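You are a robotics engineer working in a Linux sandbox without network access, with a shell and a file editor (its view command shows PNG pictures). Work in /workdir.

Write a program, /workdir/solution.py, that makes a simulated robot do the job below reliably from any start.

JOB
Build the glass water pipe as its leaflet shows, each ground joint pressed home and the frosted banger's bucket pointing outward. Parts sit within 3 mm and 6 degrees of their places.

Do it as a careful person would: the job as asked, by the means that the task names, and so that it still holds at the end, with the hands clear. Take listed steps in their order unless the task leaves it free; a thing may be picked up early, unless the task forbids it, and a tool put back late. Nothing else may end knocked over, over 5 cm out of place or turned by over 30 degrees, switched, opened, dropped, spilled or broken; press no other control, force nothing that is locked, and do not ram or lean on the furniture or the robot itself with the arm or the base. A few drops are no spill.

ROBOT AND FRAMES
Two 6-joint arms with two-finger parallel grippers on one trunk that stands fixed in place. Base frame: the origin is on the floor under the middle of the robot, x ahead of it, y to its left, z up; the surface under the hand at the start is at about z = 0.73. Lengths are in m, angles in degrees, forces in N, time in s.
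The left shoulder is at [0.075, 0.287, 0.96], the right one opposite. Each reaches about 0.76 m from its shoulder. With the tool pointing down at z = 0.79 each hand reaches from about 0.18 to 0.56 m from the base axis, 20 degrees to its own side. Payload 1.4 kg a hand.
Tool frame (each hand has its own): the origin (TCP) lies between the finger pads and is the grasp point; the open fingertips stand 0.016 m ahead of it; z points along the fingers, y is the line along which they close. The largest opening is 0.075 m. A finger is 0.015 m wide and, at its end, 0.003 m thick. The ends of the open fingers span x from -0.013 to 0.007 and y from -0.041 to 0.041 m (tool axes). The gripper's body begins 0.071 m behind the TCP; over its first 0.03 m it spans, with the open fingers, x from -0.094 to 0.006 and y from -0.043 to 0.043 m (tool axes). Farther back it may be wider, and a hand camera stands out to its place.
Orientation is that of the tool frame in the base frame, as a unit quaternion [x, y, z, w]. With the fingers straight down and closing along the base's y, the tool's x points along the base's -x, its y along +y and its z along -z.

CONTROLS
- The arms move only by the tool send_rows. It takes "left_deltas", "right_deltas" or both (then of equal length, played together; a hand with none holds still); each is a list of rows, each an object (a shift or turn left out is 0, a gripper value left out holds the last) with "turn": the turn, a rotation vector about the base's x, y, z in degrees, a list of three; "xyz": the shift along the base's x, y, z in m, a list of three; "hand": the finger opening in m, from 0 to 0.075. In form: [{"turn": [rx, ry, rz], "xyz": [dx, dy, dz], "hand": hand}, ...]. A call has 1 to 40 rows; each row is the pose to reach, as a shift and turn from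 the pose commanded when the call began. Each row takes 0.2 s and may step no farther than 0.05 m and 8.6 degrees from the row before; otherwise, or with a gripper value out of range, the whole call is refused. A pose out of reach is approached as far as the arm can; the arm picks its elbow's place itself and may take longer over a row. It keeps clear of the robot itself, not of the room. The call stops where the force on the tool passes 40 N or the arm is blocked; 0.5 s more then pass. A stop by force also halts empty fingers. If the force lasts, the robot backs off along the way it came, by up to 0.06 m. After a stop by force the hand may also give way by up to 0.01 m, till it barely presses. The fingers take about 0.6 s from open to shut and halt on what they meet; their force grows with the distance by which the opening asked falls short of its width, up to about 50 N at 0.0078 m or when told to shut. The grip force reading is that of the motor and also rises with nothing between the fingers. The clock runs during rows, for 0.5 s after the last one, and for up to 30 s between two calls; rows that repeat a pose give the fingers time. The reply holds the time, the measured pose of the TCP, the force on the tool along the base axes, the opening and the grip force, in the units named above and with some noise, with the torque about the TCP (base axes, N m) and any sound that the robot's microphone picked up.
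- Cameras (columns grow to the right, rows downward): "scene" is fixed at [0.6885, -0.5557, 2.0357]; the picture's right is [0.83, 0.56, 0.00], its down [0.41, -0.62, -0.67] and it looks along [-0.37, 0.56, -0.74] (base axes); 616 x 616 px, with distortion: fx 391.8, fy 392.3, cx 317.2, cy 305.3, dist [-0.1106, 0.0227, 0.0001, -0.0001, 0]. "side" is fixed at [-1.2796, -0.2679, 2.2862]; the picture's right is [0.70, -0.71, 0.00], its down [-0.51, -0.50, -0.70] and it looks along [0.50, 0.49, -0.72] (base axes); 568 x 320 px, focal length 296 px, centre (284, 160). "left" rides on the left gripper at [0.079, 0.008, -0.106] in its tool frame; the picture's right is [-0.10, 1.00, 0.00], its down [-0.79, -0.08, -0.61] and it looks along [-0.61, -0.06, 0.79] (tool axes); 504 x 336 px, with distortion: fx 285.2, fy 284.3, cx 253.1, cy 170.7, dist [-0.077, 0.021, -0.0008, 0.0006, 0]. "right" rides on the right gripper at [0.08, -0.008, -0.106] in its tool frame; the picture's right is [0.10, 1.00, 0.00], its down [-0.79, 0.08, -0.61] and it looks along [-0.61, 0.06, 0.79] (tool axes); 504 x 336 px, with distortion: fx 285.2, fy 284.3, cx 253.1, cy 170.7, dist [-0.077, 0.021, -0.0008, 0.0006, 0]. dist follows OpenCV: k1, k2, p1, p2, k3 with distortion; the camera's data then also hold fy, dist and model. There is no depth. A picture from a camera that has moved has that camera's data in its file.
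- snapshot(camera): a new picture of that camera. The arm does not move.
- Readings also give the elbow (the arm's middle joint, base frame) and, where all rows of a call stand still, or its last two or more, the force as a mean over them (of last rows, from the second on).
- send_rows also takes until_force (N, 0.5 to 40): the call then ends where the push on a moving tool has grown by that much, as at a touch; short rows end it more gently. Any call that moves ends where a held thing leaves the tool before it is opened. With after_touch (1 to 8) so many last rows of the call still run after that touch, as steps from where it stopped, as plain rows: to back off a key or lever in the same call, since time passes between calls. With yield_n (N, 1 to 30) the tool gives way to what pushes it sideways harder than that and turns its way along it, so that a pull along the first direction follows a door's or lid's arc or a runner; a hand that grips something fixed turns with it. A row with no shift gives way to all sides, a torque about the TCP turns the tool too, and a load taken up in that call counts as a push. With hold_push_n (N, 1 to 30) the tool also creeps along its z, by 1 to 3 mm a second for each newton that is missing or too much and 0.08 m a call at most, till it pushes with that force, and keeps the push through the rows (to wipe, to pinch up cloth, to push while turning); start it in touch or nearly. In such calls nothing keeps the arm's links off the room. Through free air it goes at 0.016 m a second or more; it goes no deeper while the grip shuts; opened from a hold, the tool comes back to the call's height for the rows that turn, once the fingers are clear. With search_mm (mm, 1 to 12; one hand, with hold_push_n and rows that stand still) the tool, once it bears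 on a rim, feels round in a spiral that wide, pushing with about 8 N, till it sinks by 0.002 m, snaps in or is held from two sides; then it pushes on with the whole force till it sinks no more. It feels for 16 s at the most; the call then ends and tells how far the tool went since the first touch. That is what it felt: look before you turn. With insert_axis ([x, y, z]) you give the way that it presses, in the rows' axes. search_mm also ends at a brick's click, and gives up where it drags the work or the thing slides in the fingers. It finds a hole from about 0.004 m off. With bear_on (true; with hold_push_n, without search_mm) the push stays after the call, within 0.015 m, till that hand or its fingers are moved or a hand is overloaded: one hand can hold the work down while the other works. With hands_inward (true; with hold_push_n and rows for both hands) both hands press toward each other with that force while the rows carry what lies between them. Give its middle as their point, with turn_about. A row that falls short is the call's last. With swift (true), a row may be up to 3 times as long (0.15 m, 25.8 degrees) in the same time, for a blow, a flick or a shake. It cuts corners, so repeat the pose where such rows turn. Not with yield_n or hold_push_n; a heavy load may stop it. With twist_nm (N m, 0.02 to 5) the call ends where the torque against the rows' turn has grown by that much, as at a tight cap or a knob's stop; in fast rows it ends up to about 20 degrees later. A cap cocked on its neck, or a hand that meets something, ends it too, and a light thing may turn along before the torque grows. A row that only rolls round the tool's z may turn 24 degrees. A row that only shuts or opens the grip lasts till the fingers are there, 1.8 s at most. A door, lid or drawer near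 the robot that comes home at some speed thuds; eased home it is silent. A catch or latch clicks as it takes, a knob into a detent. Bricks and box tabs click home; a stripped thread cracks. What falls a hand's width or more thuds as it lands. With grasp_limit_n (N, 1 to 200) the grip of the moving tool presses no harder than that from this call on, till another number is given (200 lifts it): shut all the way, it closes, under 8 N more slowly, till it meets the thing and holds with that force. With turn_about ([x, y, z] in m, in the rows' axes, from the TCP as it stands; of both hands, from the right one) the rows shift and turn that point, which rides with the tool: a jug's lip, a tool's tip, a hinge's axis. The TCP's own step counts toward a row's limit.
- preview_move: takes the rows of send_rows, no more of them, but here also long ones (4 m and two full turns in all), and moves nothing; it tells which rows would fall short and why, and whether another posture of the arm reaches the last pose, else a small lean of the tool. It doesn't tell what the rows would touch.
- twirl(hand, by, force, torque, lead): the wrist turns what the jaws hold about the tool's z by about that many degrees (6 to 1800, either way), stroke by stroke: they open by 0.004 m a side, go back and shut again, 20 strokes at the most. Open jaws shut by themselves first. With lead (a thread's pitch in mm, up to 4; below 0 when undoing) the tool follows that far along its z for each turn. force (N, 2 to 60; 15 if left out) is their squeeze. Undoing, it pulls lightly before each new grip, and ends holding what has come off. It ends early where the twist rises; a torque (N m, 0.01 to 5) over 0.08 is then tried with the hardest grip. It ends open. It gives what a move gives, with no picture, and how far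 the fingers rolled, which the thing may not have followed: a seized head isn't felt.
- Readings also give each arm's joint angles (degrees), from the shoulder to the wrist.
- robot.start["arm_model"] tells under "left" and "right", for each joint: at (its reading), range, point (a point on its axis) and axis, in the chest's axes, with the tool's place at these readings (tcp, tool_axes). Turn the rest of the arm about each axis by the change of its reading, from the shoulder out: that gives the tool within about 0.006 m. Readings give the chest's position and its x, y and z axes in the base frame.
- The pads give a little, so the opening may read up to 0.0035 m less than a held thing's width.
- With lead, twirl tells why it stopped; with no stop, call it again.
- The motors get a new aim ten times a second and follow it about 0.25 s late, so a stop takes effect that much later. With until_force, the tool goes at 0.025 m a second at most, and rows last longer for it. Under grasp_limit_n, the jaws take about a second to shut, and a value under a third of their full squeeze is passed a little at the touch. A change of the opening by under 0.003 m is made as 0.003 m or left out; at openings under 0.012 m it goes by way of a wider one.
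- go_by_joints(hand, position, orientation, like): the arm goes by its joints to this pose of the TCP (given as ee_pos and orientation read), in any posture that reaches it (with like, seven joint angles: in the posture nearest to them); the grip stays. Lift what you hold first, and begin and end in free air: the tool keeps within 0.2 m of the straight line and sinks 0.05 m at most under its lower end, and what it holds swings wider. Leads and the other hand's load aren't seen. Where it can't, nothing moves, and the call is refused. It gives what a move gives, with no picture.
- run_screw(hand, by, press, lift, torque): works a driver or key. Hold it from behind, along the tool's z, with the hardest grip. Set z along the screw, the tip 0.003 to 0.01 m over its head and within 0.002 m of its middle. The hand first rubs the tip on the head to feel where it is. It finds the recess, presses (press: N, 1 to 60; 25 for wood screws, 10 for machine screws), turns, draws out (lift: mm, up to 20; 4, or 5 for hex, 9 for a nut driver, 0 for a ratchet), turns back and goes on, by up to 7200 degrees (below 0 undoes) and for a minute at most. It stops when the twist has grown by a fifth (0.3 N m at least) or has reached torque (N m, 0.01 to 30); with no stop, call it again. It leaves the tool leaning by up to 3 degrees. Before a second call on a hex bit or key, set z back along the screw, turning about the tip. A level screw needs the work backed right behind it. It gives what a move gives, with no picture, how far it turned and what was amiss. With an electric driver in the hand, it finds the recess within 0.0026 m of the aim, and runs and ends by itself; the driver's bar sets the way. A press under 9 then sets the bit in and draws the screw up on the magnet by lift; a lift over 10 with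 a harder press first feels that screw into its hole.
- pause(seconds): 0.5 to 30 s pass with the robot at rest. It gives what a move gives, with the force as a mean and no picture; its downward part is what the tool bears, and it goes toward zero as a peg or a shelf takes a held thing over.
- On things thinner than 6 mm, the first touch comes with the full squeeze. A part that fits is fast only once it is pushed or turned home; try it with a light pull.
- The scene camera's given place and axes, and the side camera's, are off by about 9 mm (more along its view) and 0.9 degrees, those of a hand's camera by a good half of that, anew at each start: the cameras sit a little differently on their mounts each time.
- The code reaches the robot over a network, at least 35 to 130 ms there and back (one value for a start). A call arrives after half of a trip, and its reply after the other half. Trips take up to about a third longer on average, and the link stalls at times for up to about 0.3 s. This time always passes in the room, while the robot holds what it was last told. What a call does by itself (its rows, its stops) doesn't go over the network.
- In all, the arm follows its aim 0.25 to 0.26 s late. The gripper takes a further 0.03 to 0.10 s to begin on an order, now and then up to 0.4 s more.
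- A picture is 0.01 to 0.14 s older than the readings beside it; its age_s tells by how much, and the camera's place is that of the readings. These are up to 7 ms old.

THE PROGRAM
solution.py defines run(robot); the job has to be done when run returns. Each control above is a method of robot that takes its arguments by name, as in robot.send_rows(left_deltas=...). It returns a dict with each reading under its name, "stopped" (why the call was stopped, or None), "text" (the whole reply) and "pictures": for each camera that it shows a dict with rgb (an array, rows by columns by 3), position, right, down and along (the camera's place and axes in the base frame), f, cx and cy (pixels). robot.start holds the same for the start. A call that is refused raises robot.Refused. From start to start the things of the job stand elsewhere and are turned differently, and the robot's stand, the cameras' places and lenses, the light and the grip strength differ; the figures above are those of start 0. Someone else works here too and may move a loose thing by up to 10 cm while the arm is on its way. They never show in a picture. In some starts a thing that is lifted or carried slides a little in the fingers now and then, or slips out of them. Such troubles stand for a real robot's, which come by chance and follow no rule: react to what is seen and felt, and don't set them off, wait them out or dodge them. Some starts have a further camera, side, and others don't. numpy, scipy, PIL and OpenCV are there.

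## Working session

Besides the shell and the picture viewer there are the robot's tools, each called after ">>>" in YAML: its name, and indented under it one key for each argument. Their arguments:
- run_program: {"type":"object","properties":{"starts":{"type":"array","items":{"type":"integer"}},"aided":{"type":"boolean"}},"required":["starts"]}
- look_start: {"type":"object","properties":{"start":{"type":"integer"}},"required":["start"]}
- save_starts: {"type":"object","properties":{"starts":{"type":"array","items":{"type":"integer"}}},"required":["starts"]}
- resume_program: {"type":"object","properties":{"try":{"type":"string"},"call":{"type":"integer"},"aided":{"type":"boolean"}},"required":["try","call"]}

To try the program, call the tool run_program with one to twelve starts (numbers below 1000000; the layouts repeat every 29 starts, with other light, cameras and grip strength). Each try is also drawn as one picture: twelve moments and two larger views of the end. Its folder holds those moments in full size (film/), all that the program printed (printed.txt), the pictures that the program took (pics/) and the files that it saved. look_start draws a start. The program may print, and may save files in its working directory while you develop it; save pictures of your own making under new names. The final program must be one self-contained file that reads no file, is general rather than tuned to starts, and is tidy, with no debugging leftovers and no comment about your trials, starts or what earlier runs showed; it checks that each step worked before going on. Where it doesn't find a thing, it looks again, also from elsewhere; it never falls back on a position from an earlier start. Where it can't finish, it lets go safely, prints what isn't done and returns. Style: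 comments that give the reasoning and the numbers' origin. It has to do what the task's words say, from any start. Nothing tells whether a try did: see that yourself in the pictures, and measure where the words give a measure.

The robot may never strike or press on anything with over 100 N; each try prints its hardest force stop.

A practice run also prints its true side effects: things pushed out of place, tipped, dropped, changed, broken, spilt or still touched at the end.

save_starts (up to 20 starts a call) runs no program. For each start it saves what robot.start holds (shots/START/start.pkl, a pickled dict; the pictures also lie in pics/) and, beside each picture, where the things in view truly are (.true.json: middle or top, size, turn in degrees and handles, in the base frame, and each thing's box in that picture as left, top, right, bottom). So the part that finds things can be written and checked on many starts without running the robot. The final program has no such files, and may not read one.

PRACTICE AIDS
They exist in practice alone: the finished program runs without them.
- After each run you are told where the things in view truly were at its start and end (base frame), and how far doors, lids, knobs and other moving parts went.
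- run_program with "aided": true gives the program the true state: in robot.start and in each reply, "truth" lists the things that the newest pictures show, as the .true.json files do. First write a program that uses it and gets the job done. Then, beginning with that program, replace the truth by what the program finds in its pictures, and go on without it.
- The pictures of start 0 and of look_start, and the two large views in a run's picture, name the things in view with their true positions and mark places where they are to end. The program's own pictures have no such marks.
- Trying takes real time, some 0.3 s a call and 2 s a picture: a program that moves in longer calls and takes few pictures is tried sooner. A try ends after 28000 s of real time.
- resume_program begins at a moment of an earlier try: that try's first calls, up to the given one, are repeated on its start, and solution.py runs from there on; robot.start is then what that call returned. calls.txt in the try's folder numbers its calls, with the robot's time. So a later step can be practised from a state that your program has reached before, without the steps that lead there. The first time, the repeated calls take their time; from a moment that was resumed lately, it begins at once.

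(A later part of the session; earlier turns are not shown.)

```bash
cd /workdir; cat src/55_plan.py; cat calls.py; cat train.py unet.py export.py
```

```text
# ----------------------------------------------------------------------------- planning

BACK_OFF = 0.05      # along the fingers, which takes their tips clear of any part
SPARE = 0.018        # by which the fingers open wider than the part
LIFT = 0.045         # takes any part out of its hole in the rack
GOOD_ENOUGH = 3.2    # merit of a move that needs no search for a regrasp; the best have about 4.7
PARK = {side: frame((0.30, 0.33 * side, 1.02), tool_axes(0.0, 25 * DEG)) for side in (1, -1)}


class Grips:
    """The ways to hold a part: tool poses in its frame, with width, worth and the push that each may give.

    The fingers close across one of its cylinders, pitched by any angle to the cylinder's axis."""

    def __init__(self, part):
        poses, widths, worths, pushes = [], [], [], []
        for solid in part.solids:
            for z0, z1, r0, slope in zip(solid.z0, solid.z1, solid.r0, solid.slope):
                in_socket = solid is part.solids[0] and z0 < (SEATS[part.name][2] - 0.1) * MM
                if in_socket or abs(slope) > 0.05 or z1 - z0 < (5 if part.round else 9) * MM:
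                    continue
                height, depth, pitch, spin = combinations(
                    np.linspace(z0 + 2 * MM, z1 - 2 * MM, 4), np.array([0, 6, 11]) * MM,
                    np.arange(-135, 130, 10) * DEG, [0.0] if part.round else np.arange(24) * 15 * DEG)
                tools = frame(np.outer(height, UP), tool_axes(spin, pitch)) @ frame(np.outer(-depth, UP))
                contact = self.contact(tools, z0, z1)
                width, tools = 2 * max(r0, r0 + slope * (z1 - z0)), solid.pose @ tools
                good = contact > 4 * MM
                # No wider piece of the part may come between the fingers, even 2 mm off the aim.
                for miss in (-2 * MM, 2 * MM):
                    points = hand_points(shifted(tools[good], miss * solid.pose[:3, 2]), width + 1 * MM)
                    room = clearance_from(part.solids, frame(), points.reshape(-1, 3), 0.045)
                    good[good] = (room.reshape(points.shape[:2]) > HAND_RADII).all(1)
                # A push beside the joint pries at it, and from about 1 N m on tips the base.
                lever = length(carry(solid.pose, np.outer(height[good], UP))[:, :2])
                poses += [tools[good]]
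                widths += [np.full(good.sum(), width)]
                worths += [np.minimum(contact[good] / (14 * MM), 1) - 15 * depth[good] - 6 * lever]
                pushes += [np.minimum(0.75 / np.maximum(lever, 1e-3), 30)]
        self.poses, self.widths, self.worths, self.pushes = map(np.concatenate, (poses, widths, worths, pushes))

    @staticmethod
    def contact(tools, z0, z1):
        """Length of the cylinder's axis that lies on the pads, 2 mm inside the fingers' edges."""
        x, _, z = np.moveaxis(carry(inverse(tools), np.outer(np.linspace(z0, z1, 24), UP)), -1, 0) / MM
        at, far, _ = np.array(FINGER_SECTIONS[::-1]).T
        return ((abs(z - 0.5) < 12.5) & (x < 6) & (x > np.interp(z, at, far) + 2)).mean(1) * (z1 - z0)


def rest_poses(part):
    """How a part can rest on a level top: its poses with the middle over the origin, the steadiest first."""
    normals = -ConvexHull(part.skin).equations[:, :3]
    if part.round:
        outline = np.c_[np.hypot(*part.skin[:, :2].T), part.skin[:, 2]]
        flat = -ConvexHull(np.r_[outline, outline * (-1, 1)]).equations
        normals = np.c_[abs(flat[:, 0]), 0 * flat[:, 0], flat[:, 1]]
    heights = ((part.skin.mean(0) - part.skin) @ normals.T).max(0)
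    kept = []
    for k in np.argsort(heights):
        near = angle_between(normals, normals[k]) < 25 * DEG
        if heights[k] < heights[near].min() + 1 * MM and all(angle_between(normals[k], n) > 12 * DEG for n in kept):
            kept.append(normals[k])
    axes = np.array([swing(normal, UP) for normal in kept])
    return frame(np.c_[-(axes @ part.middle)[:, :2], -(part.skin @ axes[:, 2].T).min(0)], axes)


def backed_off(pose, by=BACK_OFF):
    return shifted(pose, -by * pose[..., :3, 2])


class Move:
    """Taking a part with a grip (the tool's pose in its frame) and bringing it to the pose goal."""

    def __init__(self, merit, arm, grip, width, push, goal, to_seat):
        self.merit, self.arm, self.grip, self.width, self.push = merit, arm, grip, width, push
        self.goal, self.to_seat = goal, to_seat


class Planner:
    """Finds grips, viewpoints and ways for the arms that keep clear of everything known."""

    def __init__(self, world):
        self.world, self.random = world, np.random.default_rng(0)
        self.grips = {name: Grips(world.bodies[name]) for name in SEATS}

    def room(self, arm, poses, opening, ignore=(), close=(), sweep=(0,)):
        """Clearance of the arm and its load at each tool pose, with the other arm shifted by each of sweep. The
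        fingertips may come 6 mm nearer to the table and to the bodies in close, since a touch there is harmless."""
        world = self.world
        joints = forward(arm.side, joints_for(arm.side, poses))[1]
        forearm = np.stack([joints[:, 3] + share * (joints[:, 2] - joints[:, 3]) for share in (0, 0.25, 0.5)], 1)
        loads = [body for body in world.known_bodies() if body.parent is arm]
        points = np.concatenate([hand_points(poses, opening), forearm]
                                + [carry(poses @ body.local, body.skin) for body in loads], 1)
        radii, leeway = np.zeros((2, points.shape[1]))
        radii[:len(HAND_RADII) + 3] = np.r_[HAND_RADII, [0.05] * 3]
        leeway[np.flatnonzero(HAND_POINTS[:, 2] > -0.02)] = 6 * MM
        room, flat = points[..., 2] - TABLE_Z + leeway, points.reshape(-1, 3)
        # The leaflet and the robot are known less well than the glass, so they get a wider berth.
        things = [(body.solids, body.pose, leeway if body in close else -0.01 if body.solids is LEAFLET else 0)
                  for body in world.known_bodies() if body not in ignore and body not in loads]
        things += [(PLATFORM, frame(), -0.005)]
        things += [(solids, shifted(pose, by), -0.015) for solids, pose in world.arms[-arm.side].whole() for by in sweep]
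        for solids, pose, allowance in things:
            room = np.minimum(room, clearance_from(solids, pose, flat, 0.1).reshape(room.shape) + allowance)
        if world.base.known:
            room = np.minimum(room, BENCH_HALF_WIDTH - abs(points[..., 1] - world.base.pose[1, 3]))
        return (room - radii).min(1)

    def merit(self, arm, poses, widths, lift, part, close):
        """How good each tool pose is for closing on the part or letting it go; -inf where it will not do."""
        merit = np.full(len(poses), -np.inf)
        index = np.flatnonzero((abs(poses[:, 2, 1]) < 0.3) & (poses[:, 2, 2] < 0.1))
        poses, widths = poses[index], widths[index]
        q = joints_for(arm.side, poses)
        margin = np.minimum.reduce([arm.margin(q)] + [
            arm.margin(joints_for(arm.side, pose)) for pose in (shifted(poses, lift * UP), backed_off(poses))])
        room = np.where(margin > 4 * DEG, 1.0, -1.0)
        for tools, opening in ((poses, widths + SPARE), (poses, widths), (backed_off(poses), widths + SPARE)):
            left = np.flatnonzero(room > 2 * MM)
            for batch in (left[first:first + 300] for first in range(0, len(left), 300)):
                room[batch] = np.minimum(room[batch], self.room(arm, tools[batch], opening[batch], [part], close, ()))
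        ease = np.minimum(room / (12 * MM), 1) + np.minimum(margin / (12 * DEG), 1)
        strain = abs(poses[:, 2, 1]) + 0.1 * abs(q[:, 5]) + 0.1 * abs(q[:, 4] - np.pi / 2)
        merit[index] = np.where(room > 2 * MM, ease - strain, -np.inf)
        return merit

    def rate(self, arm, part, poses, grips, widths, lift, close=()):
        """Merit of each grip (columns) on the part at each pose (rows), and the poses spun about its axis to suit."""
        poses = poses[:, None]
        if part.round:
            axis = poses[..., :3, 2]
            tilted = turn(np.multiply.outer(angle_between(axis, UP), (0, 1, 0)))
            poses = (upright(poses[..., :3, 3], heading(axis)) @ frame(axes=tilted)
                     @ upright((0, 0, 0), np.arange(24) * 15 * DEG))
        tools = poses[:, None] @ grips[:, None]
        widths = np.broadcast_to(widths[:, None], tools.shape[:3]).ravel()
        merit = self.merit(arm, tools.reshape(-1, 4, 4), widths, lift, part, close).reshape(tools.shape[:3])
        return merit.max(2), poses[np.arange(len(poses))[:, None], merit.argmax(2)]

    def rate_seat(self, arm, part, grips, widths):
        """Like rate, at the part's seat. A low pitch lets the camera see the joint and spares the soft wrist."""
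        merit, poses = self.rate(arm, part, self.world.seat(part)[None], grips, widths, CLEAR_HEIGHTS[part.name] + 0.02,
                                 [self.world.bodies[SEATS[part.name][0]]])
        pitch = angle_between(grips[:, :3, 2], -UP) * np.where(grips[:, 2, 0] < 0, 1, -1.5)
        return merit[0] - 0.8 * abs(pitch - 12 * DEG), poses[0]

    def rate_pick(self, arm, part, grips, widths):
        supports = [self.world.base, *self.world.racks.values(), part.parent]
        merit, poses = self.rate(arm, part, part.pose[None], grips, widths, LIFT, supports)
        return merit[0], poses[0]

    def resting_places(self, part):
        """Stacks of poses for the part on the table with 25 mm to spare for rolling: in its steadiest rest and, on a wide
        foot, so nearly upright that it will right itself. The table begins 0.26 m in front of the base."""
        rests, lean = [rest_poses(part)[0]], self.steadiness(part, frame()) - 12 * DEG
        if lean > 8 * DEG:
            rests += [frame(-(part.skin @ axes[2]).min() * UP, axes) for axes in (np.eye(3), turn((0, lean, 0)))]
        for rest in rests:
            count = 30 if rest[2, 2] > 0.9 else 300
            spots = self.world.base.pose[:3, 3] + self.random.uniform((-0.18, -0.42, 0), (0.06, 0.42, 0), (4 * count, 3))
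            poses = upright(spots, self.random.uniform(-np.pi, np.pi, len(spots))) @ rest
            points = carry(poses, part.skin)
            room = np.min([clearance_from(body.solids, body.pose, points.reshape(-1, 3)).reshape(points.shape[:2]).min(1)
                           for body in self.world.known_bodies() if body is not part], 0)
            yield poses[room > 0.025][:count]

    @staticmethod
    def steadiness(part, rest):
        """The angle by which a standing part has to tip before it falls."""
        points = carry(rest, part.skin)
        foot = points[points[:, 2] < 0.5 * MM, :2]
        weight = points.mean(0)
        ways = leaning(np.arange(16) * np.pi / 8, np.array([1.0, 0]), np.array([0, 1.0]))
        return np.arctan2(((foot - weight[:2]) @ ways.T).max(0).min(), weight[2])

    @staticmethod
    def spread_out(grips, merit, count=8):
        """The best grips that differ from one another in their direction."""
        chosen = []
        for k in np.argsort(-merit):
            if merit[k] == -np.inf or len(chosen) == count:
                break
            if all(abs(grips[k, :3, :3] - grips[j, :3, :3]).max() > 0.1 for j in chosen):
                chosen.append(k)
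        return np.array(chosen, int)

    def move(self, merit, arm, part, k, start, goal, to_seat):
        """The move with the part's grip k, which was rated with the part spun to start and to goal."""
        grips, spin = self.grips[part.name], inverse(part.pose) @ start
        return Move(merit, arm, spin @ grips.poses[k], grips.widths[k], grips.pushes[k], goal @ inverse(spin), to_seat)

    def seat_worths(self, part, push=0):
        """For each arm: what each grip is worth for seating the part with this push, and the part's pose then."""
        grips, worths = self.grips[part.name], {}
        for arm in self.world.arms.values():
            merit, poses = self.rate_seat(arm, part, grips.poses, grips.widths)
            worths[arm] = np.where(grips.pushes >= push, merit + grips.worths, -np.inf), poses
        return worths

    def stopovers(self, part, worths):
        """The places on the table from which the part is best taken to its seat, with that move's merit."""
        grips, chosen = self.grips[part.name], []
        for places in self.resting_places(part):
            onward = np.full(len(places), -9.0)
            for arm, (worth, _) in worths.items():
                few = self.spread_out(grips.poses, worth, 14)
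                if len(few):
                    merit = self.rate(arm, part, places, grips.poses[few], grips.widths[few], LIFT)[0]
                    onward = np.maximum(onward, (merit + worth[few]).max(1))
            best = np.argsort(-onward)[:50]
            chosen.append((places[best], onward[best]))
        return map(np.concatenate, zip(*chosen))

    def next_move(self, part, push=0):
        """The pick and the put-down that bring the part to its seat, or else to a place on the table
        from where a new grip will: a lying part is first turned so that it points at the arm."""
        grips, worths, moves = self.grips[part.name], self.seat_worths(part, push), []
        for arm, (worth, goals) in worths.items():
            fit = np.flatnonzero(worth > -np.inf)
            if len(fit):
                merit, starts = self.rate_pick(arm, part, grips.poses[fit], grips.widths[fit])
                best = (merit + worth[fit]).argmax()
                moves.append(self.move(merit[best] + worth[fit[best]], arm, part, fit[best], starts[best], goals[fit[best]], True))
        if not self.world.in_socket(part) and all(move.merit < GOOD_ENOUGH for move in moves):
            places, onward = self.stopovers(part, worths)
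            for arm in worths:
                picks, starts = self.rate_pick(arm, part, grips.poses, grips.widths)
                few = self.spread_out(grips.poses, picks + grips.worths)
                if len(few):
                    merit, goals = self.rate(arm, part, places, grips.poses[few], grips.widths[few], LIFT)
                    # The worse of the two moves counts most, and a regrasp has to gain something.
                    first = merit + (picks + grips.worths)[few] - 0.8
                    merit = 0.8 * np.minimum(first, onward[:, None]) + 0.1 * (first + onward[:, None]) - 0.5
                    place, k = np.unravel_index(merit.argmax(), merit.shape)
                    moves.append(self.move(merit.max(), arm, part, few[k], starts[few[k]], goals[place, k], False))
        return max((move for move in moves if move.merit > -5), default=None, key=lambda move: move.merit)

    def put_down(self, part):
        """The best pose on the table for the part as it sits in the hand now."""
        arm, (places, onward) = part.parent, self.stopovers(part, self.seat_worths(part))
        places = np.concatenate([places, *self.resting_places(part)])
        onward = np.r_[np.maximum(onward, 0), np.zeros(len(places) - len(onward))]
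< truncated lines 244-263 >
...ights) < far * distance
                              for owner, solid, pose in self.world.screens(arm) if owner is not arm and owner not in ignore], 0)
        merit = np.minimum(room / 0.04, 1) - 0.3 * hidden - (far - 1) - 0.2 * abs(side) - 0.05 * length(q - arm.q)
        for other in unlike:
            merit += 2 * length(np.cross(sights, unit(other))) / len(unlike)
        merit[room < 0.02] = -np.inf
        return tools[merit.argmax()] if merit.max() > -np.inf else None

    def route(self, arm, goal, opening, least=0.0):
        """Joint angles along a clear way to a goal with at least this room, and the room at each; None if there is none.
        The way is the cheapest through a few raised poses, whose legs are checked only as they are needed."""
        ends = np.array([arm.pose, goal])
        raised = [shifted(ends, height * UP + back * unit((SHOULDER[arm.side] - ends[:, :3, 3]) * (1, 1, 0)))
                  for height, back in ((0.03, 0), (0.07, 0), (0.13, 0), (0.06, 0.07), (0.14, 0.1), (0, 0.08))]
        q = joints_for(arm.side, np.concatenate([ends, backed_off(ends), PARK[arm.side][None]] + raised))
        q = np.r_[q, q[:2].mean(0) + self.random.normal(size=(12, 6)) * (0.2, 0.3, 0.3, 0.3, 0.2, 0.2)]
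        poses = forward(arm.side, q)[0]
        room = self.room(arm, poses, opening)
        if room[1] < least or arm.margin(q[1]) < 0.5 * DEG:
            return None
        floor = min(0.012, room[0] - 2 * MM, room[1] - 2 * MM)
        keep = np.r_[True, True, (arm.margin(q[2:]) > 3 * DEG) & (room[2:] > floor)]
        q, poses = q[keep], poses[keep]
        cost = length(poses[:, None, :3, 3] - poses[:, :3, 3]) + 0.1 * length(q[:, None] - q) + 0.02
        legs = {}
        while True:
            total, previous = dijkstra(cost, indices=0, return_predecessors=True)
            if np.isinf(total[1]):
                return None
            stops = [1]
            while stops[0]:
                stops.insert(0, previous[stops[0]])
            pairs = list(zip(stops, stops[1:]))
            if all(pair in legs for pair in pairs):
                return [legs[pair] for pair in pairs]
            for a, b in set(pairs) - set(legs):
                along = np.linspace(q[a], q[b], 3 + int(cost[a, b] / 0.012))
                room = self.room(arm, forward(arm.side, along)[0], opening)
                legs[a, b] = along, room
                crowding = (np.maximum(1 - room / 0.035, 0) ** 2).mean()
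                cost[a, b] = cost[a, b] * (1 + 25 * crowding) if room.min() >= floor else np.inf


from devload import *
R=load(sys.argv[1]);a,b=int(sys.argv[2]),int(sys.argv[3]);w=World()
for e in R['rec']:
    if a<=e['n']<=b and e['call']!='snapshot':
        k=e['args'];side='left' if 'left_deltas' in k else 'right';rows=k.get(side+'_deltas',[]);r=e['r']
        sd=1 if side=='left' else -1;aim=forward(sd,e['aim'][side])[0]
        q=np.array(r[side+'_joint angles'])
        print(e['n'],side[0],len(rows),'last',np.round(np.array(rows[-1]['xyz'])*1e3,1),np.round(rows[-1]['turn'],1),'from',np.round(aim[:3,3]*1e3),'got',np.round(np.array(r[side+'_ee_pos'])*1e3,1),'q',q,brief(r)[:200])
import os;os.environ['OMP_NUM_THREADS']=os.environ['OPENBLAS_NUM_THREADS']='1'
import sys,glob,time,pickle,argparse,multiprocessing as mp
from unet import *
cv2.setNumThreads(1)
ap=argparse.ArgumentParser();ap.add_argument('out');ap.add_argument('--init');ap.add_argument('--minutes',type=float,default=30);ap.add_argument('--lr',type=float,default=.012)
ap.add_argument('--procs',type=int,default=1);ap.add_argument('--widths',default='16,24,32,32');ap.add_argument('--val',default='start41');ap.add_argument('--batch',type=int,default=8);ap.add_argument('--quant',type=float,default=0);ap.add_argument('--wd',type=float,default=.02)
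A=ap.parse_args();S=160
files=sorted(glob.glob('lab/*.png'));val=[f for f in files if any(v in f for v in A.val.split(','))];files=[f for f in files if f not in val]
CW=np.array([1,1,1,1.5,3,2,2,2,2,2,3,2,3,3,2.5],F)
def index(f):
    im=cv2.imread(f,-1);l=im[::4,::4,3];out={}
    for c in range(1,15):
        yx=np.argwhere(l==c)
        if len(yx)>3: out[c]=(yx[np.random.default_rng(0).integers(len(yx),size=16)]*4).astype('i2'),len(yx)
    return white_of(im[...,:3]),out
key=str([(f,os.path.getmtime(f)) for f in files]);cache='/tmp/train_cache.npy'
if not os.path.exists(cache+'.pkl') or pickle.load(open(cache+'.pkl','rb'))[0]!=key:
    M=np.lib.format.open_memmap(cache,'w+','u1',(len(files),336,504,4))
    for k,f in enumerate(files): M[k]=cv2.imread(f,-1)
    M.flush();del M;pickle.dump((key,[index(f) for f in files]),open(cache+'.pkl','wb'))
IDX=pickle.load(open(cache+'.pkl','rb'))[1];M=np.load(cache,mmap_mode='r')
byclass={c:np.array([k for k,(_,o) in enumerate(IDX) if c in o]) for c in range(1,15)}
bycum={c:np.cumsum([min(IDX[k][1][c][1],300)**.5 for k in ks]) for c,ks in byclass.items()}
PC=np.array([2.2,.7,.8,1,5,1,1.3,.6,.6,1,1.3,1,1,1.2,1]);PC/=PC.sum()
EYE=np.r_[np.eye(15,dtype=F),np.zeros((241,15),F)]
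def targets(l):
    t=EYE[l[::2,::2]]+EYE[l[1::2,::2]];t+=EYE[l[::2,1::2]];t+=EYE[l[1::2,1::2]];t*=F(.25)
    bad=(l==255);h=np.ascontiguousarray(l[::2,::2]);k=np.ones((3,3),'u1');edge=cv2.dilate(np.where(h==255,0,h).astype('u1'),k)!=cv2.erode(h,k);edge&=h!=255
    w=cv2.dilate(t@CW,k)*(1+2*edge)*~(bad[::2,::2]|bad[1::2,::2]|bad[::2,1::2]|bad[1::2,1::2]);return t,w.astype(F)
def crop(rng,NOISE):
    c=rng.choice(15,p=PC)
    if c==0: k=rng.integers(len(M));ctr=rng.uniform((40,40),(464,296))
    else: k=byclass[c][np.searchsorted(bycum[c],rng.random()*bycum[c][-1])];ctr=IDX[k][1][c][0][rng.integers(16)][::-1]+rng.normal(size=2)*25
    ctr=np.clip(ctr,(55,55),(449,281));a=rng.normal()*.25 if rng.random()<.75 else rng.uniform(-3.2,3.2);sc=np.exp(rng.uniform(-.3,.25))
    R=sc*np.array([[np.cos(a),-np.sin(a)],[np.sin(a),np.cos(a)]])*(rng.choice((-1,1)),1);T=np.c_[R,ctr-R@(S/2,S/2)];src=np.asarray(M[k])
    im=cv2.warpAffine(src,T,(S,S),flags=cv2.INTER_CUBIC|cv2.WARP_INVERSE_MAP,borderMode=cv2.BORDER_REPLICATE)[...,:3].astype(F)
    ll=cv2.warpAffine(np.ascontiguousarray(src[...,3]),T,(S,S),flags=cv2.INTER_NEAREST|cv2.WARP_INVERSE_MAP,borderValue=255)
    inside=cv2.warpAffine(np.ones((336,504),'u1'),T,(S,S),flags=cv2.INTER_NEAREST|cv2.WARP_INVERSE_MAP)
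    r=rng.random()
    if r<.25: im=cv2.GaussianBlur(im,(0,0),rng.uniform(.4,.9))
    elif r<.45: im=im+F(rng.uniform(0,1))*(im-cv2.GaussianBlur(im,(0,0),1))
    sat=np.exp(rng.normal()*.1);C=(np.eye(3)*sat+(1-sat)/3)*np.exp(rng.normal(size=3)*.035+np.array([1,0,-1])*rng.normal()*.04)
    im=im@C.astype(F);o=rng.integers(256,size=2);im+=NOISE[o[0]:o[0]+S,o[1]:o[1]+S]*F(rng.random()**2*5)
    white=IDX[k][0]*np.exp(rng.normal()*.13);im=(np.maximum(im,0)/F(white))**F(np.exp(rng.normal()*.08))
    return prepare(im,1)*inside[...,None],*targets(ll)
def quantised(P,q):
    Q={}
    for k,v in P.items():
        st=q*np.sqrt((v**2).mean())*(.3 if k in('in','out','mix') else 1) if v.ndim==4 else 0;Q[k]=(np.round(v/st)*st).astype(F) if st else v
    return Q
def gradient(P,rng,NOISE):
    net=Net(quantised(P,A.quant) if A.quant else P);L=0
    for _ in range(A.batch):
        x,t,w=crop(rng,NOISE);p=softmax(net.forward(x[None]))[0]
        L+=-((t*np.log(p+1e-7))@np.ones(15,F)*w).mean()/A.batch;p-=t;p*=(w/F(w.size))[...,None];net.backward(p[None])
    return net.G,L
def validate(P):
    I=np.zeros(15);U=np.zeros(15);L=0
    for f in val[::max(1,len(val)//40)]:
        im=cv2.imread(f,-1);p=infer(P,im[...,:3]);t,w=targets(im[...,3]);m=w>0;I+=np.minimum(p,t)[m].sum(0);U+=np.maximum(p,t)[m].sum(0)
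    return ' '.join('%.0f'%x for x in 1000*I/(U+1e-9))
def polar(G):
    X=G/(np.linalg.norm(G)+1e-9);tr=X.shape[0]>X.shape[1];X=X.T if tr else X
    for _ in range(5): B=X@X.T;X=3.4445*X+(-4.775*B+2.0315*B@B)@X
    return X.T if tr else X
def worker(conn,seed):
    rng=np.random.default_rng(seed);N=noise(rng)
    while True: conn.send(gradient(conn.recv(),rng,N))
def noise(rng): return (rng.normal(size=(256+S,256+S,3))*.6+rng.normal(size=(256+S,256+S,1))*.8).astype(F)
rng=np.random.default_rng(int(time.time()));N=noise(rng);P=pickle.load(open(A.init,'rb')) if A.init else init(rng,tuple(map(int,A.widths.split(','))))
print('params',sum(v.size for v in P.values()),'pictures',len(files),len(val),flush=True);conns=[]
for k in range(A.procs-1): a,b=mp.Pipe();mp.Process(target=worker,args=(b,rng.integers(1e9)),daemon=True).start();conns.append(a)
m={k:np.zeros_like(v) for k,v in P.items()};v2={k:np.zeros_like(v) for k,v in P.items()};t0=time.time();step=0;Ls=[];nxt=.02
while (u:=(time.time()-t0)/60/A.minutes)<1:
    for c in conns: c.send(P)
    G,L=gradient(P,rng,N)
    for c in conns:
        g,l=c.recv();L=(L+l)/2
        for k in G: G[k]+=g[k]
    step+=1;Ls.append(L);lr=A.lr*min(1,step/100)*min(1,(1-u)/.75+.01);nrm=np.sqrt(sum((g**2).sum() for g in G.values()));avg=nrm if step==1 else .98*avg+.02*min(nrm,2*avg)
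    for k in P:
        g=G[k]*F(min(1,1.5*avg/nrm));m[k]=F(.9)*m[k]+F(.1)*g
        if g.ndim==4 and k!='out': P[k]*=F(1-lr*A.wd);P[k]-=(lr*polar((.9*m[k]+.1*g).reshape(-1,g.shape[-1])).reshape(g.shape)).astype(F)
        else: v2[k]=F(.99)*v2[k]+F(.01)*g*g;P[k]-=(lr*.2*m[k]/(np.sqrt(v2[k]/(1-.99**step))+1e-8)).astype(F)
    if u>nxt: nxt+=.1;print('%.2f'%u,step,'loss %.4f'%np.mean(Ls),validate(quantised(P,A.quant) if A.quant else P),flush=True);Ls=[];pickle.dump(P,open(A.out+'.part','wb'))
pickle.dump(P,open(A.out,'wb'));print('end',step,validate(quantised(P,A.quant) if A.quant else P))
"""tiny U-Net with hand-written backprop (development)"""
import numpy as np,cv2
F=np.float32
WIDTHS=(16,24,32,32);CLASSES=15
def shapes(W=WIDTHS):
    S=[('in',3,12,W[0]),('e0',3,W[0],W[0])]
    for k in range(1,len(W)): S+=[('d%d'%k,1,4*W[k-1],W[k]),('e%d'%k,3,W[k],W[k])]
    S+=[('mid',3,W[-1],W[-1])]
    for k in range(len(W)-2,-1,-1): S+=[('u%d'%k,1,W[k+1],4*W[k]),('r%d'%k,3,W[k],W[k])]
    return S+[('mix',1,W[0],2*W[0]),('out',1,2*W[0],CLASSES)]
def init(rng,W=WIDTHS):
    P={}
    for n,k,c,d in shapes(W):
        g=.5 if n[0] in 'eru' or n=='mid' else .3 if n=='out' else 1
        P[n]=(rng.normal(size=(k,k,c,d))*g*np.sqrt(2/(k*k*c))).astype(F);P[n+'b']=np.zeros(d,F)
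    return P
def fold(x):
    n,h,w,c=x.shape;return x.reshape(n,h//2,2,w//2,2*c).transpose(0,1,3,2,4).reshape(n,h//2,w//2,4*c)
def unfold(x):
    n,h,w,c=x.shape;return x.reshape(n,h,w,2,c//2).transpose(0,1,3,2,4).reshape(n,2*h,2*w,c//4)
from numpy.lib.stride_tricks import as_strided
def cols(x):
    n,h,w,c=x.shape;p=np.zeros((n,h+2,w+2,c),F);p[:,1:-1,1:-1]=x
    return np.ascontiguousarray(as_strided(p,(n,h+2,w,3*c),p.strides))
def conv3(X,W):
    n,h2,w,c3=X.shape;X=X.reshape(n,-1,c3);W=W.reshape(3,c3,-1);m=(h2-2)*w
    y=X[:,:m]@W[0];y+=X[:,w:m+w]@W[1];y+=X[:,2*w:]@W[2]
    return y.reshape(n,h2-2,w,-1)
class Net:
    def __init__(s,P): s.P=P;s.G={k:np.zeros_like(v) for k,v in P.items()};s.depth=sum(k[0]=='d' and k[-1]!='b' for k in P)
    def conv(s,n,x):
        W=s.P[n]
        if len(W)==1: s.c[n]=x;y=(x.reshape(-1,x.shape[-1])@W[0,0]).reshape(x.shape[:3]+(-1,))
        else: X=s.c[n]=cols(x);y=conv3(X,W)
        y+=s.P[n+'b'];return y
    def back(s,n,g,need=True):
        W=s.P[n];X=s.c[n];G=g.reshape(-1,g.shape[-1]);s.G[n+'b']+=np.ones(len(G),F)@G
        if len(W)==1: s.G[n][0,0]+=X.reshape(len(G),-1).T@G;return (G@W[0,0].T).reshape(X.shape)
        N,h,w,d=g.shape;Xf=X.reshape(N,-1,X.shape[-1]);gf=g.reshape(N,-1,d)
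        for k in range(3): s.G[n][k]+=(Xf[:,k*w:(k+h)*w].transpose(0,2,1)@gf).sum(0).reshape(3,-1,d)
        if need: return conv3(cols(g),np.ascontiguousarray(W[::-1,::-1].transpose(0,1,3,2)))
    def relu(s,n,y): np.maximum(y,0,out=y);s.a[n]=y;return y
    def res(s,n,x): y=s.conv(n,x);y+=x;return s.relu(n,y)
    def resb(s,n,g): g*=s.a[n]>0;o=s.back(n,g);o+=g;return o
    def forward(s,x):
        s.c={};s.a={};x=s.res('e0',s.relu('in',s.conv('in',fold(x))));skips=[]
        for k in range(1,s.depth+1): skips.append(x);x=s.res('e%d'%k,s.relu('d%d'%k,s.conv('d%d'%k,fold(x))))
        x=s.res('mid',x)
        for k in range(s.depth-1,-1,-1): y=unfold(s.conv('u%d'%k,x));y+=skips[k];x=s.res('r%d'%k,s.relu('u%d'%k,y))
        return s.conv('out',s.relu('mix',s.conv('mix',x)))
    def backward(s,g):
        g=s.back('out',g);g*=s.a['mix']>0;g=s.back('mix',g);sk=[]
        for k in range(s.depth): g=s.resb('r%d'%k,g);g*=s.a['u%d'%k]>0;sk.append(g);g=s.back('u%d'%k,fold(g))
        g=s.resb('mid',g)
        for k in range(s.depth,0,-1): g=s.resb('e%d'%k,g);g*=s.a['d%d'%k]>0;g=unfold(s.back('d%d'%k,g));g+=sk[k-1]
        g=s.resb('e0',g);g*=s.a['in']>0;s.back('in',g,False)
MIX=np.array([[1,1,1],[4,0,-4],[-3,6,-3]],F).T
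def white_of(rgb): return np.percentile(rgb[::4,::4].mean(2),85)
def prepare(rgb,white): return (np.sqrt(np.maximum(rgb,0)/F(white)+F(.02))-F(.7))@MIX
def softmax(z): z=z-z.max(-1,keepdims=True);np.exp(z,out=z);z/=z.sum(-1,keepdims=True);return z
def infer(P,rgb):
    x=np.pad(prepare(rgb.astype(F),white_of(rgb)),((0,-rgb.shape[0]%32),(0,-rgb.shape[1]%32),(0,0)))
    return softmax(Net(P).forward(x[None].astype(F))[0,:rgb.shape[0]//2,:rgb.shape[1]//2])
import sys,pickle,lzma,base64,textwrap,numpy as np
P=pickle.load(open(sys.argv[1],'rb'));q=float(sys.argv[2]) if len(sys.argv)>2 else .05
names=[k for k,v in P.items() if v.ndim==4];shapes=[(P[k].shape[0],*P[k].shape[2:]) for k in names];fl=[];ints=[]
for k in names:
    v=P[k];st=q*np.sqrt((v**2).mean())*(.3 if k in('in','out','mix') else 1);st=max(st,abs(v).max()/127);ints.append(np.round(v/st).astype('i1').ravel());fl+=[st,*P[k+'b']]
blob=base64.b85encode(lzma.compress(np.concatenate(ints).tobytes()+np.array(fl,'<f2').tobytes(),filters=[dict(id=lzma.FILTER_LZMA2,preset=9,lc=0,pb=0,nice_len=273)])).decode()
open('src/90_network.py','w').write('''# ----------------------------------------------------------------------------- the network

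# Kernel width, inputs and outputs of each layer, in the order in which segment uses them.
LAYERS = %s


@functools.cache
def network():
    """Kernel and bias of each layer. WEIGHTS holds all kernels as bytes, then each layer's scale and bias."""
    packed = lzma.decompress(base64.b85decode("".join(WEIGHTS.split())))
    ends = np.cumsum([width * width * inputs * outputs for width, inputs, outputs in LAYERS])
    kernels = np.split(np.frombuffer(packed[:ends[-1]], np.int8), ends)
    extras = np.split(np.frombuffer(packed[ends[-1]:], "<f2").astype(np.float32), np.cumsum([1 + size[2] for size in LAYERS]))
    return [(kernel.reshape(size[0], *size) * extra[0], extra[1:]) for size, kernel, extra in zip(LAYERS, kernels, extras)]


# Fitted to hand-camera pictures of the kit in which the shapes above, at their poses, gave each pixel's look.
WEIGHTS = """
%s
"""
'''%('\n          '.join(textwrap.wrap(str(shapes).replace(', ',',~').replace('),~','), '),108)).replace('~',' '),'\n'.join(blob[i:i+120] for i in range(0,len(blob),120))))
print(len(blob))
```

```bash
cd /workdir; cat > /tmp/u.py <<'E'
import sys;sys.path.insert(0,'/workdir')
from devload import *
from collections import Counter,defaultdict
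C=defaultdict(list);w=World()
for f in sorted(glob.glob('data/017*.pkl')):
    D=load(f)
    for e in D:
        restore(w,e['state'])
        for n in e['unsure']:
            b=w.bodies[n];t=truth_of(b,e['truth']) if b.known else None
            m=truth_misfit(b,t,b.pose)[:3]*1e3 if t else [np.nan]*3
            C[n,getattr(b.parent,'name',None),b.lost,f[14:18]].append(np.r_[m,t['tilt'] if t else np.nan])
for k,v in sorted(C.items(),key=lambda kv:-len(kv[1]))[:40]: print(k,len(v),np.round(np.nanmedian(v,0),1))
E
python3 /tmp/u.py 2>/dev/null
```

```text
('second diffuser', None, True, '1017') 64 [0. 0. 0. 0.]
('small ash catcher', None, False, '1043') 61 [-0.  0.  0.  0.]
('first diffuser', 'base', False, '1029') 60 [ 0.4 -0.9 60.4  0. ]
('first diffuser', 'base', False, '1015') 58 [ 0.5  2.  60.3  0. ]
('first diffuser', 'base', False, '1017') 58 [-0.2  1.1 60.3  0. ]
('bowl lid', None, True, '1023') 58 [-0. -0. -0.  0.]
('banger liner', None, True, '1015') 54 [0. 0. 0. 0.]
('bowl lid', None, True, '1021') 53 [ 0. -0. -0.  0.]
('first diffuser', 'base', False, '1021') 35 [ 0.8  1.8 60.4  0. ]
('banger liner', None, True, '1017') 32 [ 0. -0.  0.  0.]
('first diffuser', 'base', False, '1023') 32 [-0.   1.9 60.3  0. ]
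('banger liner', None, True, '1038') 30 [-0. -0. -0.  0.]
('bowl lid', None, True, '1017') 28 [-0.  0. -0.  0.]
('first diffuser', None, True, '1029') 19 [ 0. -0.  0.  0.]
('second diffuser', None, True, '1029') 19 [-0. -0. -0.  0.]
('first diffuser', None, True, '1026') 9 [-0.1 -0.1  0.   0. ]
('bubble cap', None, True, '1017') 7 [0. 0. 0. 0.]
('first diffuser', 'base', False, '1020') 6 [ 1.8  7.5  1.6 32. ]
('blue chamber', 'left', False, '1020') 3 [ 0.4 -0.4 -0.5 28. ]
('reclaim catcher', 'base', False, '1015') 2 [0.9 1.1 5.2 1. ]
('second diffuser', 'blue chamber', False, '1017') 2 [1.1 1.  1.8 0. ]
('bowl lid', 'round bowl', False, '1017') 2 [1.  1.  2.6 1. ]
('blue chamber', 'right', False, '1020') 2 [ 0.2 -0.1  1.8 19. ]
('bowl lid', 'round bowl', False, '1021') 2 [ 0.2 -1.   2.6  2. ]
('bowl lid', 'round bowl', False, '1023') 2 [ 0.7 -0.2  2.5  2. ]
('short downstem', 'left', False, '1026') 2 [ 1.  -0.7  2.  26.5]
('frosted banger', None, False, '1029') 2 [-3.1 -4.5  3.8 14. ]
('first diffuser', 'base', False, '1030') 2 [ 0.9 -1.2  3.2  0. ]
('reclaim catcher', 'base', False, '1030') 2 [0.5 0.3 4.5 2. ]
('second diffuser', 'blue chamber', False, '1038') 2 [ 1.6 -0.1  1.6  1. ]
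('first diffuser', 'base', False, '1043') 2 [ 0.9 -4.1  1.9 24. ]
('second diffuser', 'blue chamber', True, '1015') 1 [ 0.6  0.6 -0.   0. ]
('banger liner', 'frosted banger', True, '1015') 1 [0.4 0.2 0.  0. ]
('second diffuser', 'blue chamber', True, '1017') 1 [0.4 0.4 0.1 0. ]
('banger liner', 'frosted banger', True, '1017') 1 [ 0.5 -0.3  0.   0. ]
('bubble cap', 'banger liner', True, '1017') 1 [0.2 0.3 0.1 0. ]
('bowl lid', 'round bowl', True, '1017') 1 [-0.   0.5 -0.   0. ]
('first diffuser', 'base', True, '1020') 1 [ 0.2 -0.5 -0.1  0. ]
('small ash catcher', None, True, '1021') 1 [ 0.2  0.2  0.  90. ]
('second diffuser', 'blue chamber', True, '1021') 1 [ 0.2  0.4 -0.2  0. ]
```

```bash
cd /workdir; cat > /tmp/u.py <<'E'
import sys;sys.path.insert(0,'/workdir')
from devload import *
w=World();D=load('data/017_start1043.pkl')
for e in D[::8]:
    restore(w,e['state']);b=w.bodies['small ash catcher'];t=truth_of(b,e['truth'])
    print(e['n'],np.round(b.pose[:3,2],3),t and {k:t[k] for k in('centre','tilt','yaw','foot_top_z')})
E
python3 /tmp/u.py; sed -n 240,266p src/55_plan.py; head -120 runs/017_start1043/log.txt | cut -c1-200
```

```text
11 [ 0.001 -0.002 -1.   ] {'centre': [0.381, 0.418, 0.769], 'tilt': 0, 'yaw': -82.0, 'foot_top_z': [0.73, 0.809]}
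30 [ 0. -0. -1.] {'centre': [0.381, 0.418, 0.769], 'tilt': 0, 'yaw': -82.0, 'foot_top_z': [0.73, 0.809]}
66 [ 0. -0. -1.] {'centre': [0.381, 0.418, 0.769], 'tilt': 0, 'yaw': -82.0, 'foot_top_z': [0.73, 0.809]}
98 [ 0. -0. -1.] {'centre': [0.381, 0.418, 0.769], 'tilt': 0, 'yaw': -82.0, 'foot_top_z': [0.73, 0.809]}
132 [ 0. -0. -1.] {'centre': [0.381, 0.418, 0.769], 'tilt': 0, 'yaw': -82.0, 'foot_top_z': [0.73, 0.809]}
162 [ 0. -0. -1.] {'centre': [0.381, 0.418, 0.769], 'tilt': 0, 'yaw': -82.0, 'foot_top_z': [0.73, 0.809]}
203 [-0.  0. -1.] {'centre': [0.381, 0.418, 0.769], 'tilt': 0, 'yaw': -82.0, 'foot_top_z': [0.73, 0.809]}
237 [-0. -0. -1.] {'centre': [0.381, 0.418, 0.769], 'tilt': 0, 'yaw': -82.0, 'foot_top_z': [0.73, 0.809]}
        """The best pose on the table for the part as it sits in the hand now."""
        arm, (places, onward) = part.parent, self.stopovers(part, self.seat_worths(part))
        places = np.concatenate([places, *self.resting_places(part)])
        onward = np.r_[np.maximum(onward, 0), np.zeros(len(places) - len(onward))]
        merit, goals = self.rate(arm, part, places, inverse(part.local)[None], np.array([arm.opening]), LIFT)
        return goals[(merit[:, 0] + onward).argmax(), 0]

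    def viewpoint(self, arm, target, distance, unlike=(), ignore=(), sweep=(0,)):
        """A tool pose whose camera sees the target from about this distance, clear of the fingers
        in the picture and, as far as can be, square to the directions in unlike."""
        yaw, pitch, far, side = combinations(np.arange(-120, 121, 15), np.arange(-25, 70, 13), (1, 1.25, 1.55), (-0.35, 0, 0.35))
        tools = frame(axes=tool_axes(heading(target - SHOULDER[arm.side]) + yaw * DEG, pitch * DEG))
        cameras = tools @ arm.mount
        sights = (cameras[:, :3, :3] @ unit(np.c_[side, 0 * side - 0.24, 0 * side + 1])[..., None])[..., 0]
        tools = shifted(tools, target - sights * (far * distance)[:, None] - cameras[:, :3, 3])
        q = joints_for(arm.side, tools)
        keep = arm.margin(q) > 6 * DEG
        tools, sights, q, far, side = tools[keep], sights[keep], q[keep], far[keep], side[keep]
        if not len(tools):
            return None
        room = self.room(arm, tools, arm.opening, sweep=sweep)
        hidden = np.zeros(len(tools))
        for offset in np.r_[np.eye(3), -np.eye(3)] * 0.012:
            hidden += np.any([first_hit([solid], pose, target + offset, -sights) < far * distance
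                              for owner, solid, pose in self.world.screens(arm) if owner is not arm and owner not in ignore], 0)
        merit = np.minimum(room / 0.04, 1) - 0.3 * hidden - (far - 1) - 0.2 * abs(side) - 0.05 * length(q - arm.q)
        for other in unlike:
   0    0.0   survey 
   4    6.9     look l+r 0.2s
   4    6.9   find base True 0.2s [-0.0 0.0 -0.2 -0.1]
   4    6.9   find left rack True 0.1s 
   4    6.9   find right rack True 0.1s [-0.1 -0.1 -0.2 -0.0]
   8   12.5     look l+r 0.2s
   8   12.5   find left rack True 0.2s [0.0 -0.3 -0.2 0.1]
  12   17.5     look l+r 0.2s
  12   17.5   find right rack True 0.5s [-0.0 0.1 -0.2 -0.2]
  12   17.5   find long downstem False 1.2s 
  12   17.5   VISION missed long downstem
  12   17.5   find small ash catcher True 1.0s [-0.4 0.5 -0.0]
  12   17.5   find first diffuser False 1.2s 
  12   17.5   VISION missed first diffuser
  12   17.5   find leaflet True 0.5s 
  12   17.5 ===== first diffuser on None
  12   17.5   examine first diffuser
  14   26.1     look l 0.2s ag 0.72 err[0.0 0.2 -0.0 -0.1] tilt true 98 est 98.1
  14   26.1   find first diffuser True 0.4s [0.1 0.1 0.0 -0.1]
  16   34.0     look l 0.2s ag 0.75 err[-0.1 0.3 0.3 0.0] tilt true 98 est 98.0
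  16   34.0   find first diffuser True 0.6s [0.1 0.3 0.4 0.0]
  16   34.0   plan 4.0s left table [398.5 -11.3 733.9] merit 2.96 grip [10.0 -0.0 36.6] w 12 pick yaw -127 pitch -32 put yaw -42 pitch 47
  16   34.0   take first diffuser
  18   45.7     look l 0.2s ag 0.61 err[0.4 0.1 0.1 0.0] tilt true 98 est 98.0
  18   45.7     confirm first diffuser True 0.61
  18   45.7     confirm first diffuser True 0.61
  21   48.7     look l 0.1s ag 0.71 err[0.3 0.1 0.1 -0.0] tilt true 98 est 98.0
  23   51.1       play l 2 F [-0.4  0.2  1. ] op 11.7 
  25   52.7     look l 0.1s ag 0.71 err[0.6 0.4 0.1 0.0] tilt true 98 est 98.0 inhand [7.2 -0.1 14.0]
  25   52.7   set_down first diffuser
  28   60.7     look l 0.2s ag 0.77 err[0.0 0.4 -0.3 -0.2] tilt true 18 est 18.2 inhand [7.1 -0.1 13.6]
  30   61.9     look l 0.2s ag 0.77 err[0.0 0.3 -0.1 0.1] tilt true 18 est 17.9 inhand [7.2 -0.1 13.4]
  33   65.8       play l 4 F [-1.9  1.4  2.9] op 11.7 
  33   65.8   let_go left
  35   68.5   examine first diffuser
  37   71.7     look r 0.2s ag 0.48 err[0.2 0.3 1.1] tilt true 0 est 0.5
  37   71.7     confirm first diffuser True 0.48
  37   71.7   find first diffuser True 0.3s [0.0 0.4 0.1]
  37   71.7       route right 0.1
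  39   78.6     look r 0.2s ag 0.38 err[0.1 -0.0 -0.0] tilt true 0 est 0.1
  39   78.6     confirm first diffuser False 0.38
  39   78.6   find first diffuser True 0.5s [0.1 0.4 0.0]
  39   78.6   plan 1.1s left seat merit 4.50 grip [-0.7 1.4 50.8] w 12 pick yaw -42 pitch 15 put yaw -27 pitch 15
  39   78.6   take first diffuser
  42   86.0     look l 0.2s ag 0.61 err[0.0 -0.2 0.1] tilt true 0 est 0.2
  42   86.0     confirm first diffuser True 0.61
  42   86.0     confirm first diffuser True 0.61
  45   89.0     look l 0.2s ag 0.51 err[0.0 -0.2 0.2] tilt true 0 est 0.2
  49   93.1       play l 2 F [ 0.6 -0.5 -0.2] op 11.6 
  50   94.7   present first diffuser
  52   97.2     look l 0.2s ag 0.88 err/base[-0.1 -0.0 0.4] tilt true 1 est 0.5 left [-0.7 -5.9 55.6] pag 0.86 inhand [4.1 0.2 24.8]
  53  100.9   enter first diffuser
  55  100.9     look l+r 0.4s ag 0.74 err/base[-0.1 -0.1 0.0] tilt true 1 est 0.3 left [-0.8 -5.8 55.7] pag 0.75 inhand [4.1 0.2 24.8]
  60  104.2     look l+r 0.3s ag 0.69 err/base[-0.0 0.0 0.2] tilt true 1 est 0.1 left [1.1 -1.1 36.8] pag 0.71 inhand [4.2 0.3 24.9]
  60  104.2     confirm first diffuser True 0.69
  67  110.5     look l+r 0.3s ag 0.62 err/base[0.1 0.1 0.4] tilt true 1 est 0.0 left [-1.1 0.9 17.6] pag 0.71 inhand [4.7 0.3 24.9]
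  67  110.5     confirm first diffuser True 0.62
  67  110.5   press_home first diffuser
  69  114.9       play l 6 F [ 1.1 -0.5  4. ] op 11.6 
  70  116.8       play l 7 F [ 2.2 -1.1  6.2] op 11.6 
  73  118.2     look l+r 0.3s ag 0.45 err/base[0.1 -0.2 0.8] tilt true 1 est 0.5 left [1.0 0.1 -0.1] pag 0.75 inhand [5.0 0.3 24.8]
  73  118.2     confirm first diffuser False 0.45
  73  118.2   let_go left
  77  121.8     look l+r 0.3s ag 0.80 err/base[0.5 0.0 0.1] tilt true 0 est 0.4 left [0.4 -0.0 -0.1] pag 0.69
  78  125.7 ===== reclaim catcher on right rack
  78  125.7   plan 1.9s right seat merit 4.74 grip [0.0 -0.0 65.0] w 22 pick yaw -13 pitch 24 put yaw 33 pitch 25
  78  125.7   take reclaim catcher
  81  134.5     look r 0.2s ag 0.92 err/right rack[-0.2 -0.3 0.1] tilt true 0 est 0.1
  84  137.1     look r 0.2s ag 0.94 err/right rack[-0.2 -0.4 0.1] tilt true 0 est 0.0
  87  140.6       play r 2 F [-1.  -0.5  0.2] op 20.7 
  88  142.1   present reclaim catcher
  90  145.7     look r 0.2s ag 0.84 err/base[-0.5 -0.0 0.1] tilt true 1 est 0.8 left [-1.7 -1.5 43.6] pag 0.75 inhand [12.3 0.8 25.5]
  91  149.8   enter reclaim catcher
  93  149.8     look l+r 0.4s ag 0.83 err/base[-0.0 0.3 -0.1] tilt true 1 est 0.8 left [-2.3 -2.0 43.8] pag 0.56 inhand [12.6 0.8 25.1]
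  93  149.8     confirm base True 0.56
  98  153.2     look l+r 0.3s ag 0.79 err/base[0.3 0.2 -0.3] tilt true 1 est 0.2 left [0.6 -0.2 26.6] pag 0.56 inhand [12.7 0.8 25.2]
  98  153.2     confirm base True 0.56
 105  159.7     look l+r 0.3s ag 0.77 err/base[0.5 -0.2 0.1] tilt true 0 est 0.1 left [0.5 0.3 11.9] pag 0.58 inhand [12.8 0.7 25.2]
 105  159.7   press_home reclaim catcher
 107  163.2       play r 5 F [1.4 0.8 4.3] op 20.7 
 108  166.2       play r 12 F [-2.4 -2.2  5.5] op 20.7 
 109  169.2       play r 12 F [ 0.2 -0.2 10. ] op 20.7 
 110  171.9       play r 11 F [-0.  -0.  13.9] op 20.6 heard: snap
 111  174.9   let_go right
 115  177.7     look l+r 0.3s ag 0.83 err/base[0.2 0.2 -0.1] tilt true 0 est 0.4 left [-0.1 0.0 0.5] pag 0.62
 116  181.4 ===== long downstem on None
 116  181.4   examine long downstem
 118  184.5     look l 0.2s ag 0.93 err[-0.1 0.2 0.0 0.1] tilt true 85 est 84.9
 118  184.5   find long downstem True 0.3s [-0.1 0.2 0.0 0.1]
 120  187.7     look l 0.2s ag 0.93 err[-0.0 -0.0 0.1 0.1] tilt true 85 est 84.9
 120  187.7   find long downstem True 0.6s [-0.1 0.1 0.2 0.0]
 120  187.7   plan 1.9s left table [367.3 -135.4 736.1] merit 3.23 grip [10.6 0.0 74.8] w 23 pick yaw 2 pitch 9 put yaw -55 pitch 9
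 120  187.7   take long downstem
 122  193.1     look l 0.2s ag 0.94 err[-0.1 0.1 0.1 0.1] tilt true 85 est 84.9
 126  196.4     look l 0.2s ag 0.84 err[0.0 0.1 0.1 -0.0] tilt true 85 est 85.0
 129  198.9       settle True [2.5 -0.9 2.3]
 130  200.5       play l 2 F [ 0.8 -0.1 -0.5] op 21.4 
 132  202.1     look l 0.1s ag 0.75 err[0.4 0.1 0.3 -0.2] tilt true 85 est 85.2 inhand [-33.5 -0.2 17.9]
 132  202.1   set_down long downstem
 132  202.1       route left None
 135  211.1     look l 0.2s ag 0.85 err[0.0 0.7 -0.0 0.0] tilt true 83 est 83.0 inhand [-32.9 -0.2 17.0]
 138  213.0     look l 0.1s ag 0.82 err[0.0 0.4 -0.1 0.1] tilt true 84 est 83.9 inhand [-32.7 -0.2 16.9]
 143  218.5       play l 4 F [-1.2  1.1  3.5] op 21.4 
 143  218.5   let_go left
 145  221.2   examine long downstem
 147  224.6     look r 0.2s ag 0.93 err[0.3 0.1 0.8 0.0] tilt true 85 est 85.0
 147  224.6   find long downstem True 0.2s [0.3 0.2 0.7 -0.0]
 149  227.3     look r 0.2s ag 0.92 err[0.3 0.2 0.7 -0.0] tilt true 85 est 85.0
 149  227.3   find long downstem True 0.6s [0.3 0.3 0.7 -0.0]
 149  227.3   plan 1.0s right seat merit 3.83 grip [7.8 -0.0 79.8] w 23 pick yaw 122 pitch -40 put yaw 51 pitch 45
 149  227.3   take long downstem
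 149  227.3       route right None
 152  237.8     look r 0.1s ag 0.43 err[-0.0 -0.1 0.2 -0.0] tilt true 85 est 85.0
 152  237.8     confirm long downstem False 0.43
 152  237.8 PRINT long downstem: it is not where it was
 152  237.8   recover long downstem
 153  242.6 ===== long downstem on None
 153  242.6   examine long downstem
 155  246.5     look r 0.2s ag 0.95 err[-0.2 -0.3 -0.2 -0.0] tilt true 85 est 85.1
 155  246.5   find long downstem True 0.4s [-0.1 -0.3 -0.2 -0.1]
```

```bash
cd /workdir; cat > /tmp/u.py <<'E'
import sys;sys.path.insert(0,'/workdir')
from devload import *
w=World();D=load('data/017_start1043.pkl');ims=[]
for e in D:
    restore(w,e['state']);b=w.bodies['small ash catcher'];v=view_of(w,e,Bare);p=v.project(v.arm.camera,b.centre);d=length(b.centre-v.arm.camera[:3,3])
    if v.inside(p,40) and (b.centre-v.arm.camera[:3,3])@v.arm.camera[:3,2]>0: ims.append((d,e,p))
ims.sort(key=lambda x:x[0]);out=[]
for d,e,p in ims[:3]:
    restore(w,e['state']);v=view_of(w,e);out+=[overlay(w,v,crop=(p,70)),overlay(w,v,crop=(p,70),seg=True)]
mont(out,3)
E
python3 /tmp/u.py
```

```text
(no output)
```

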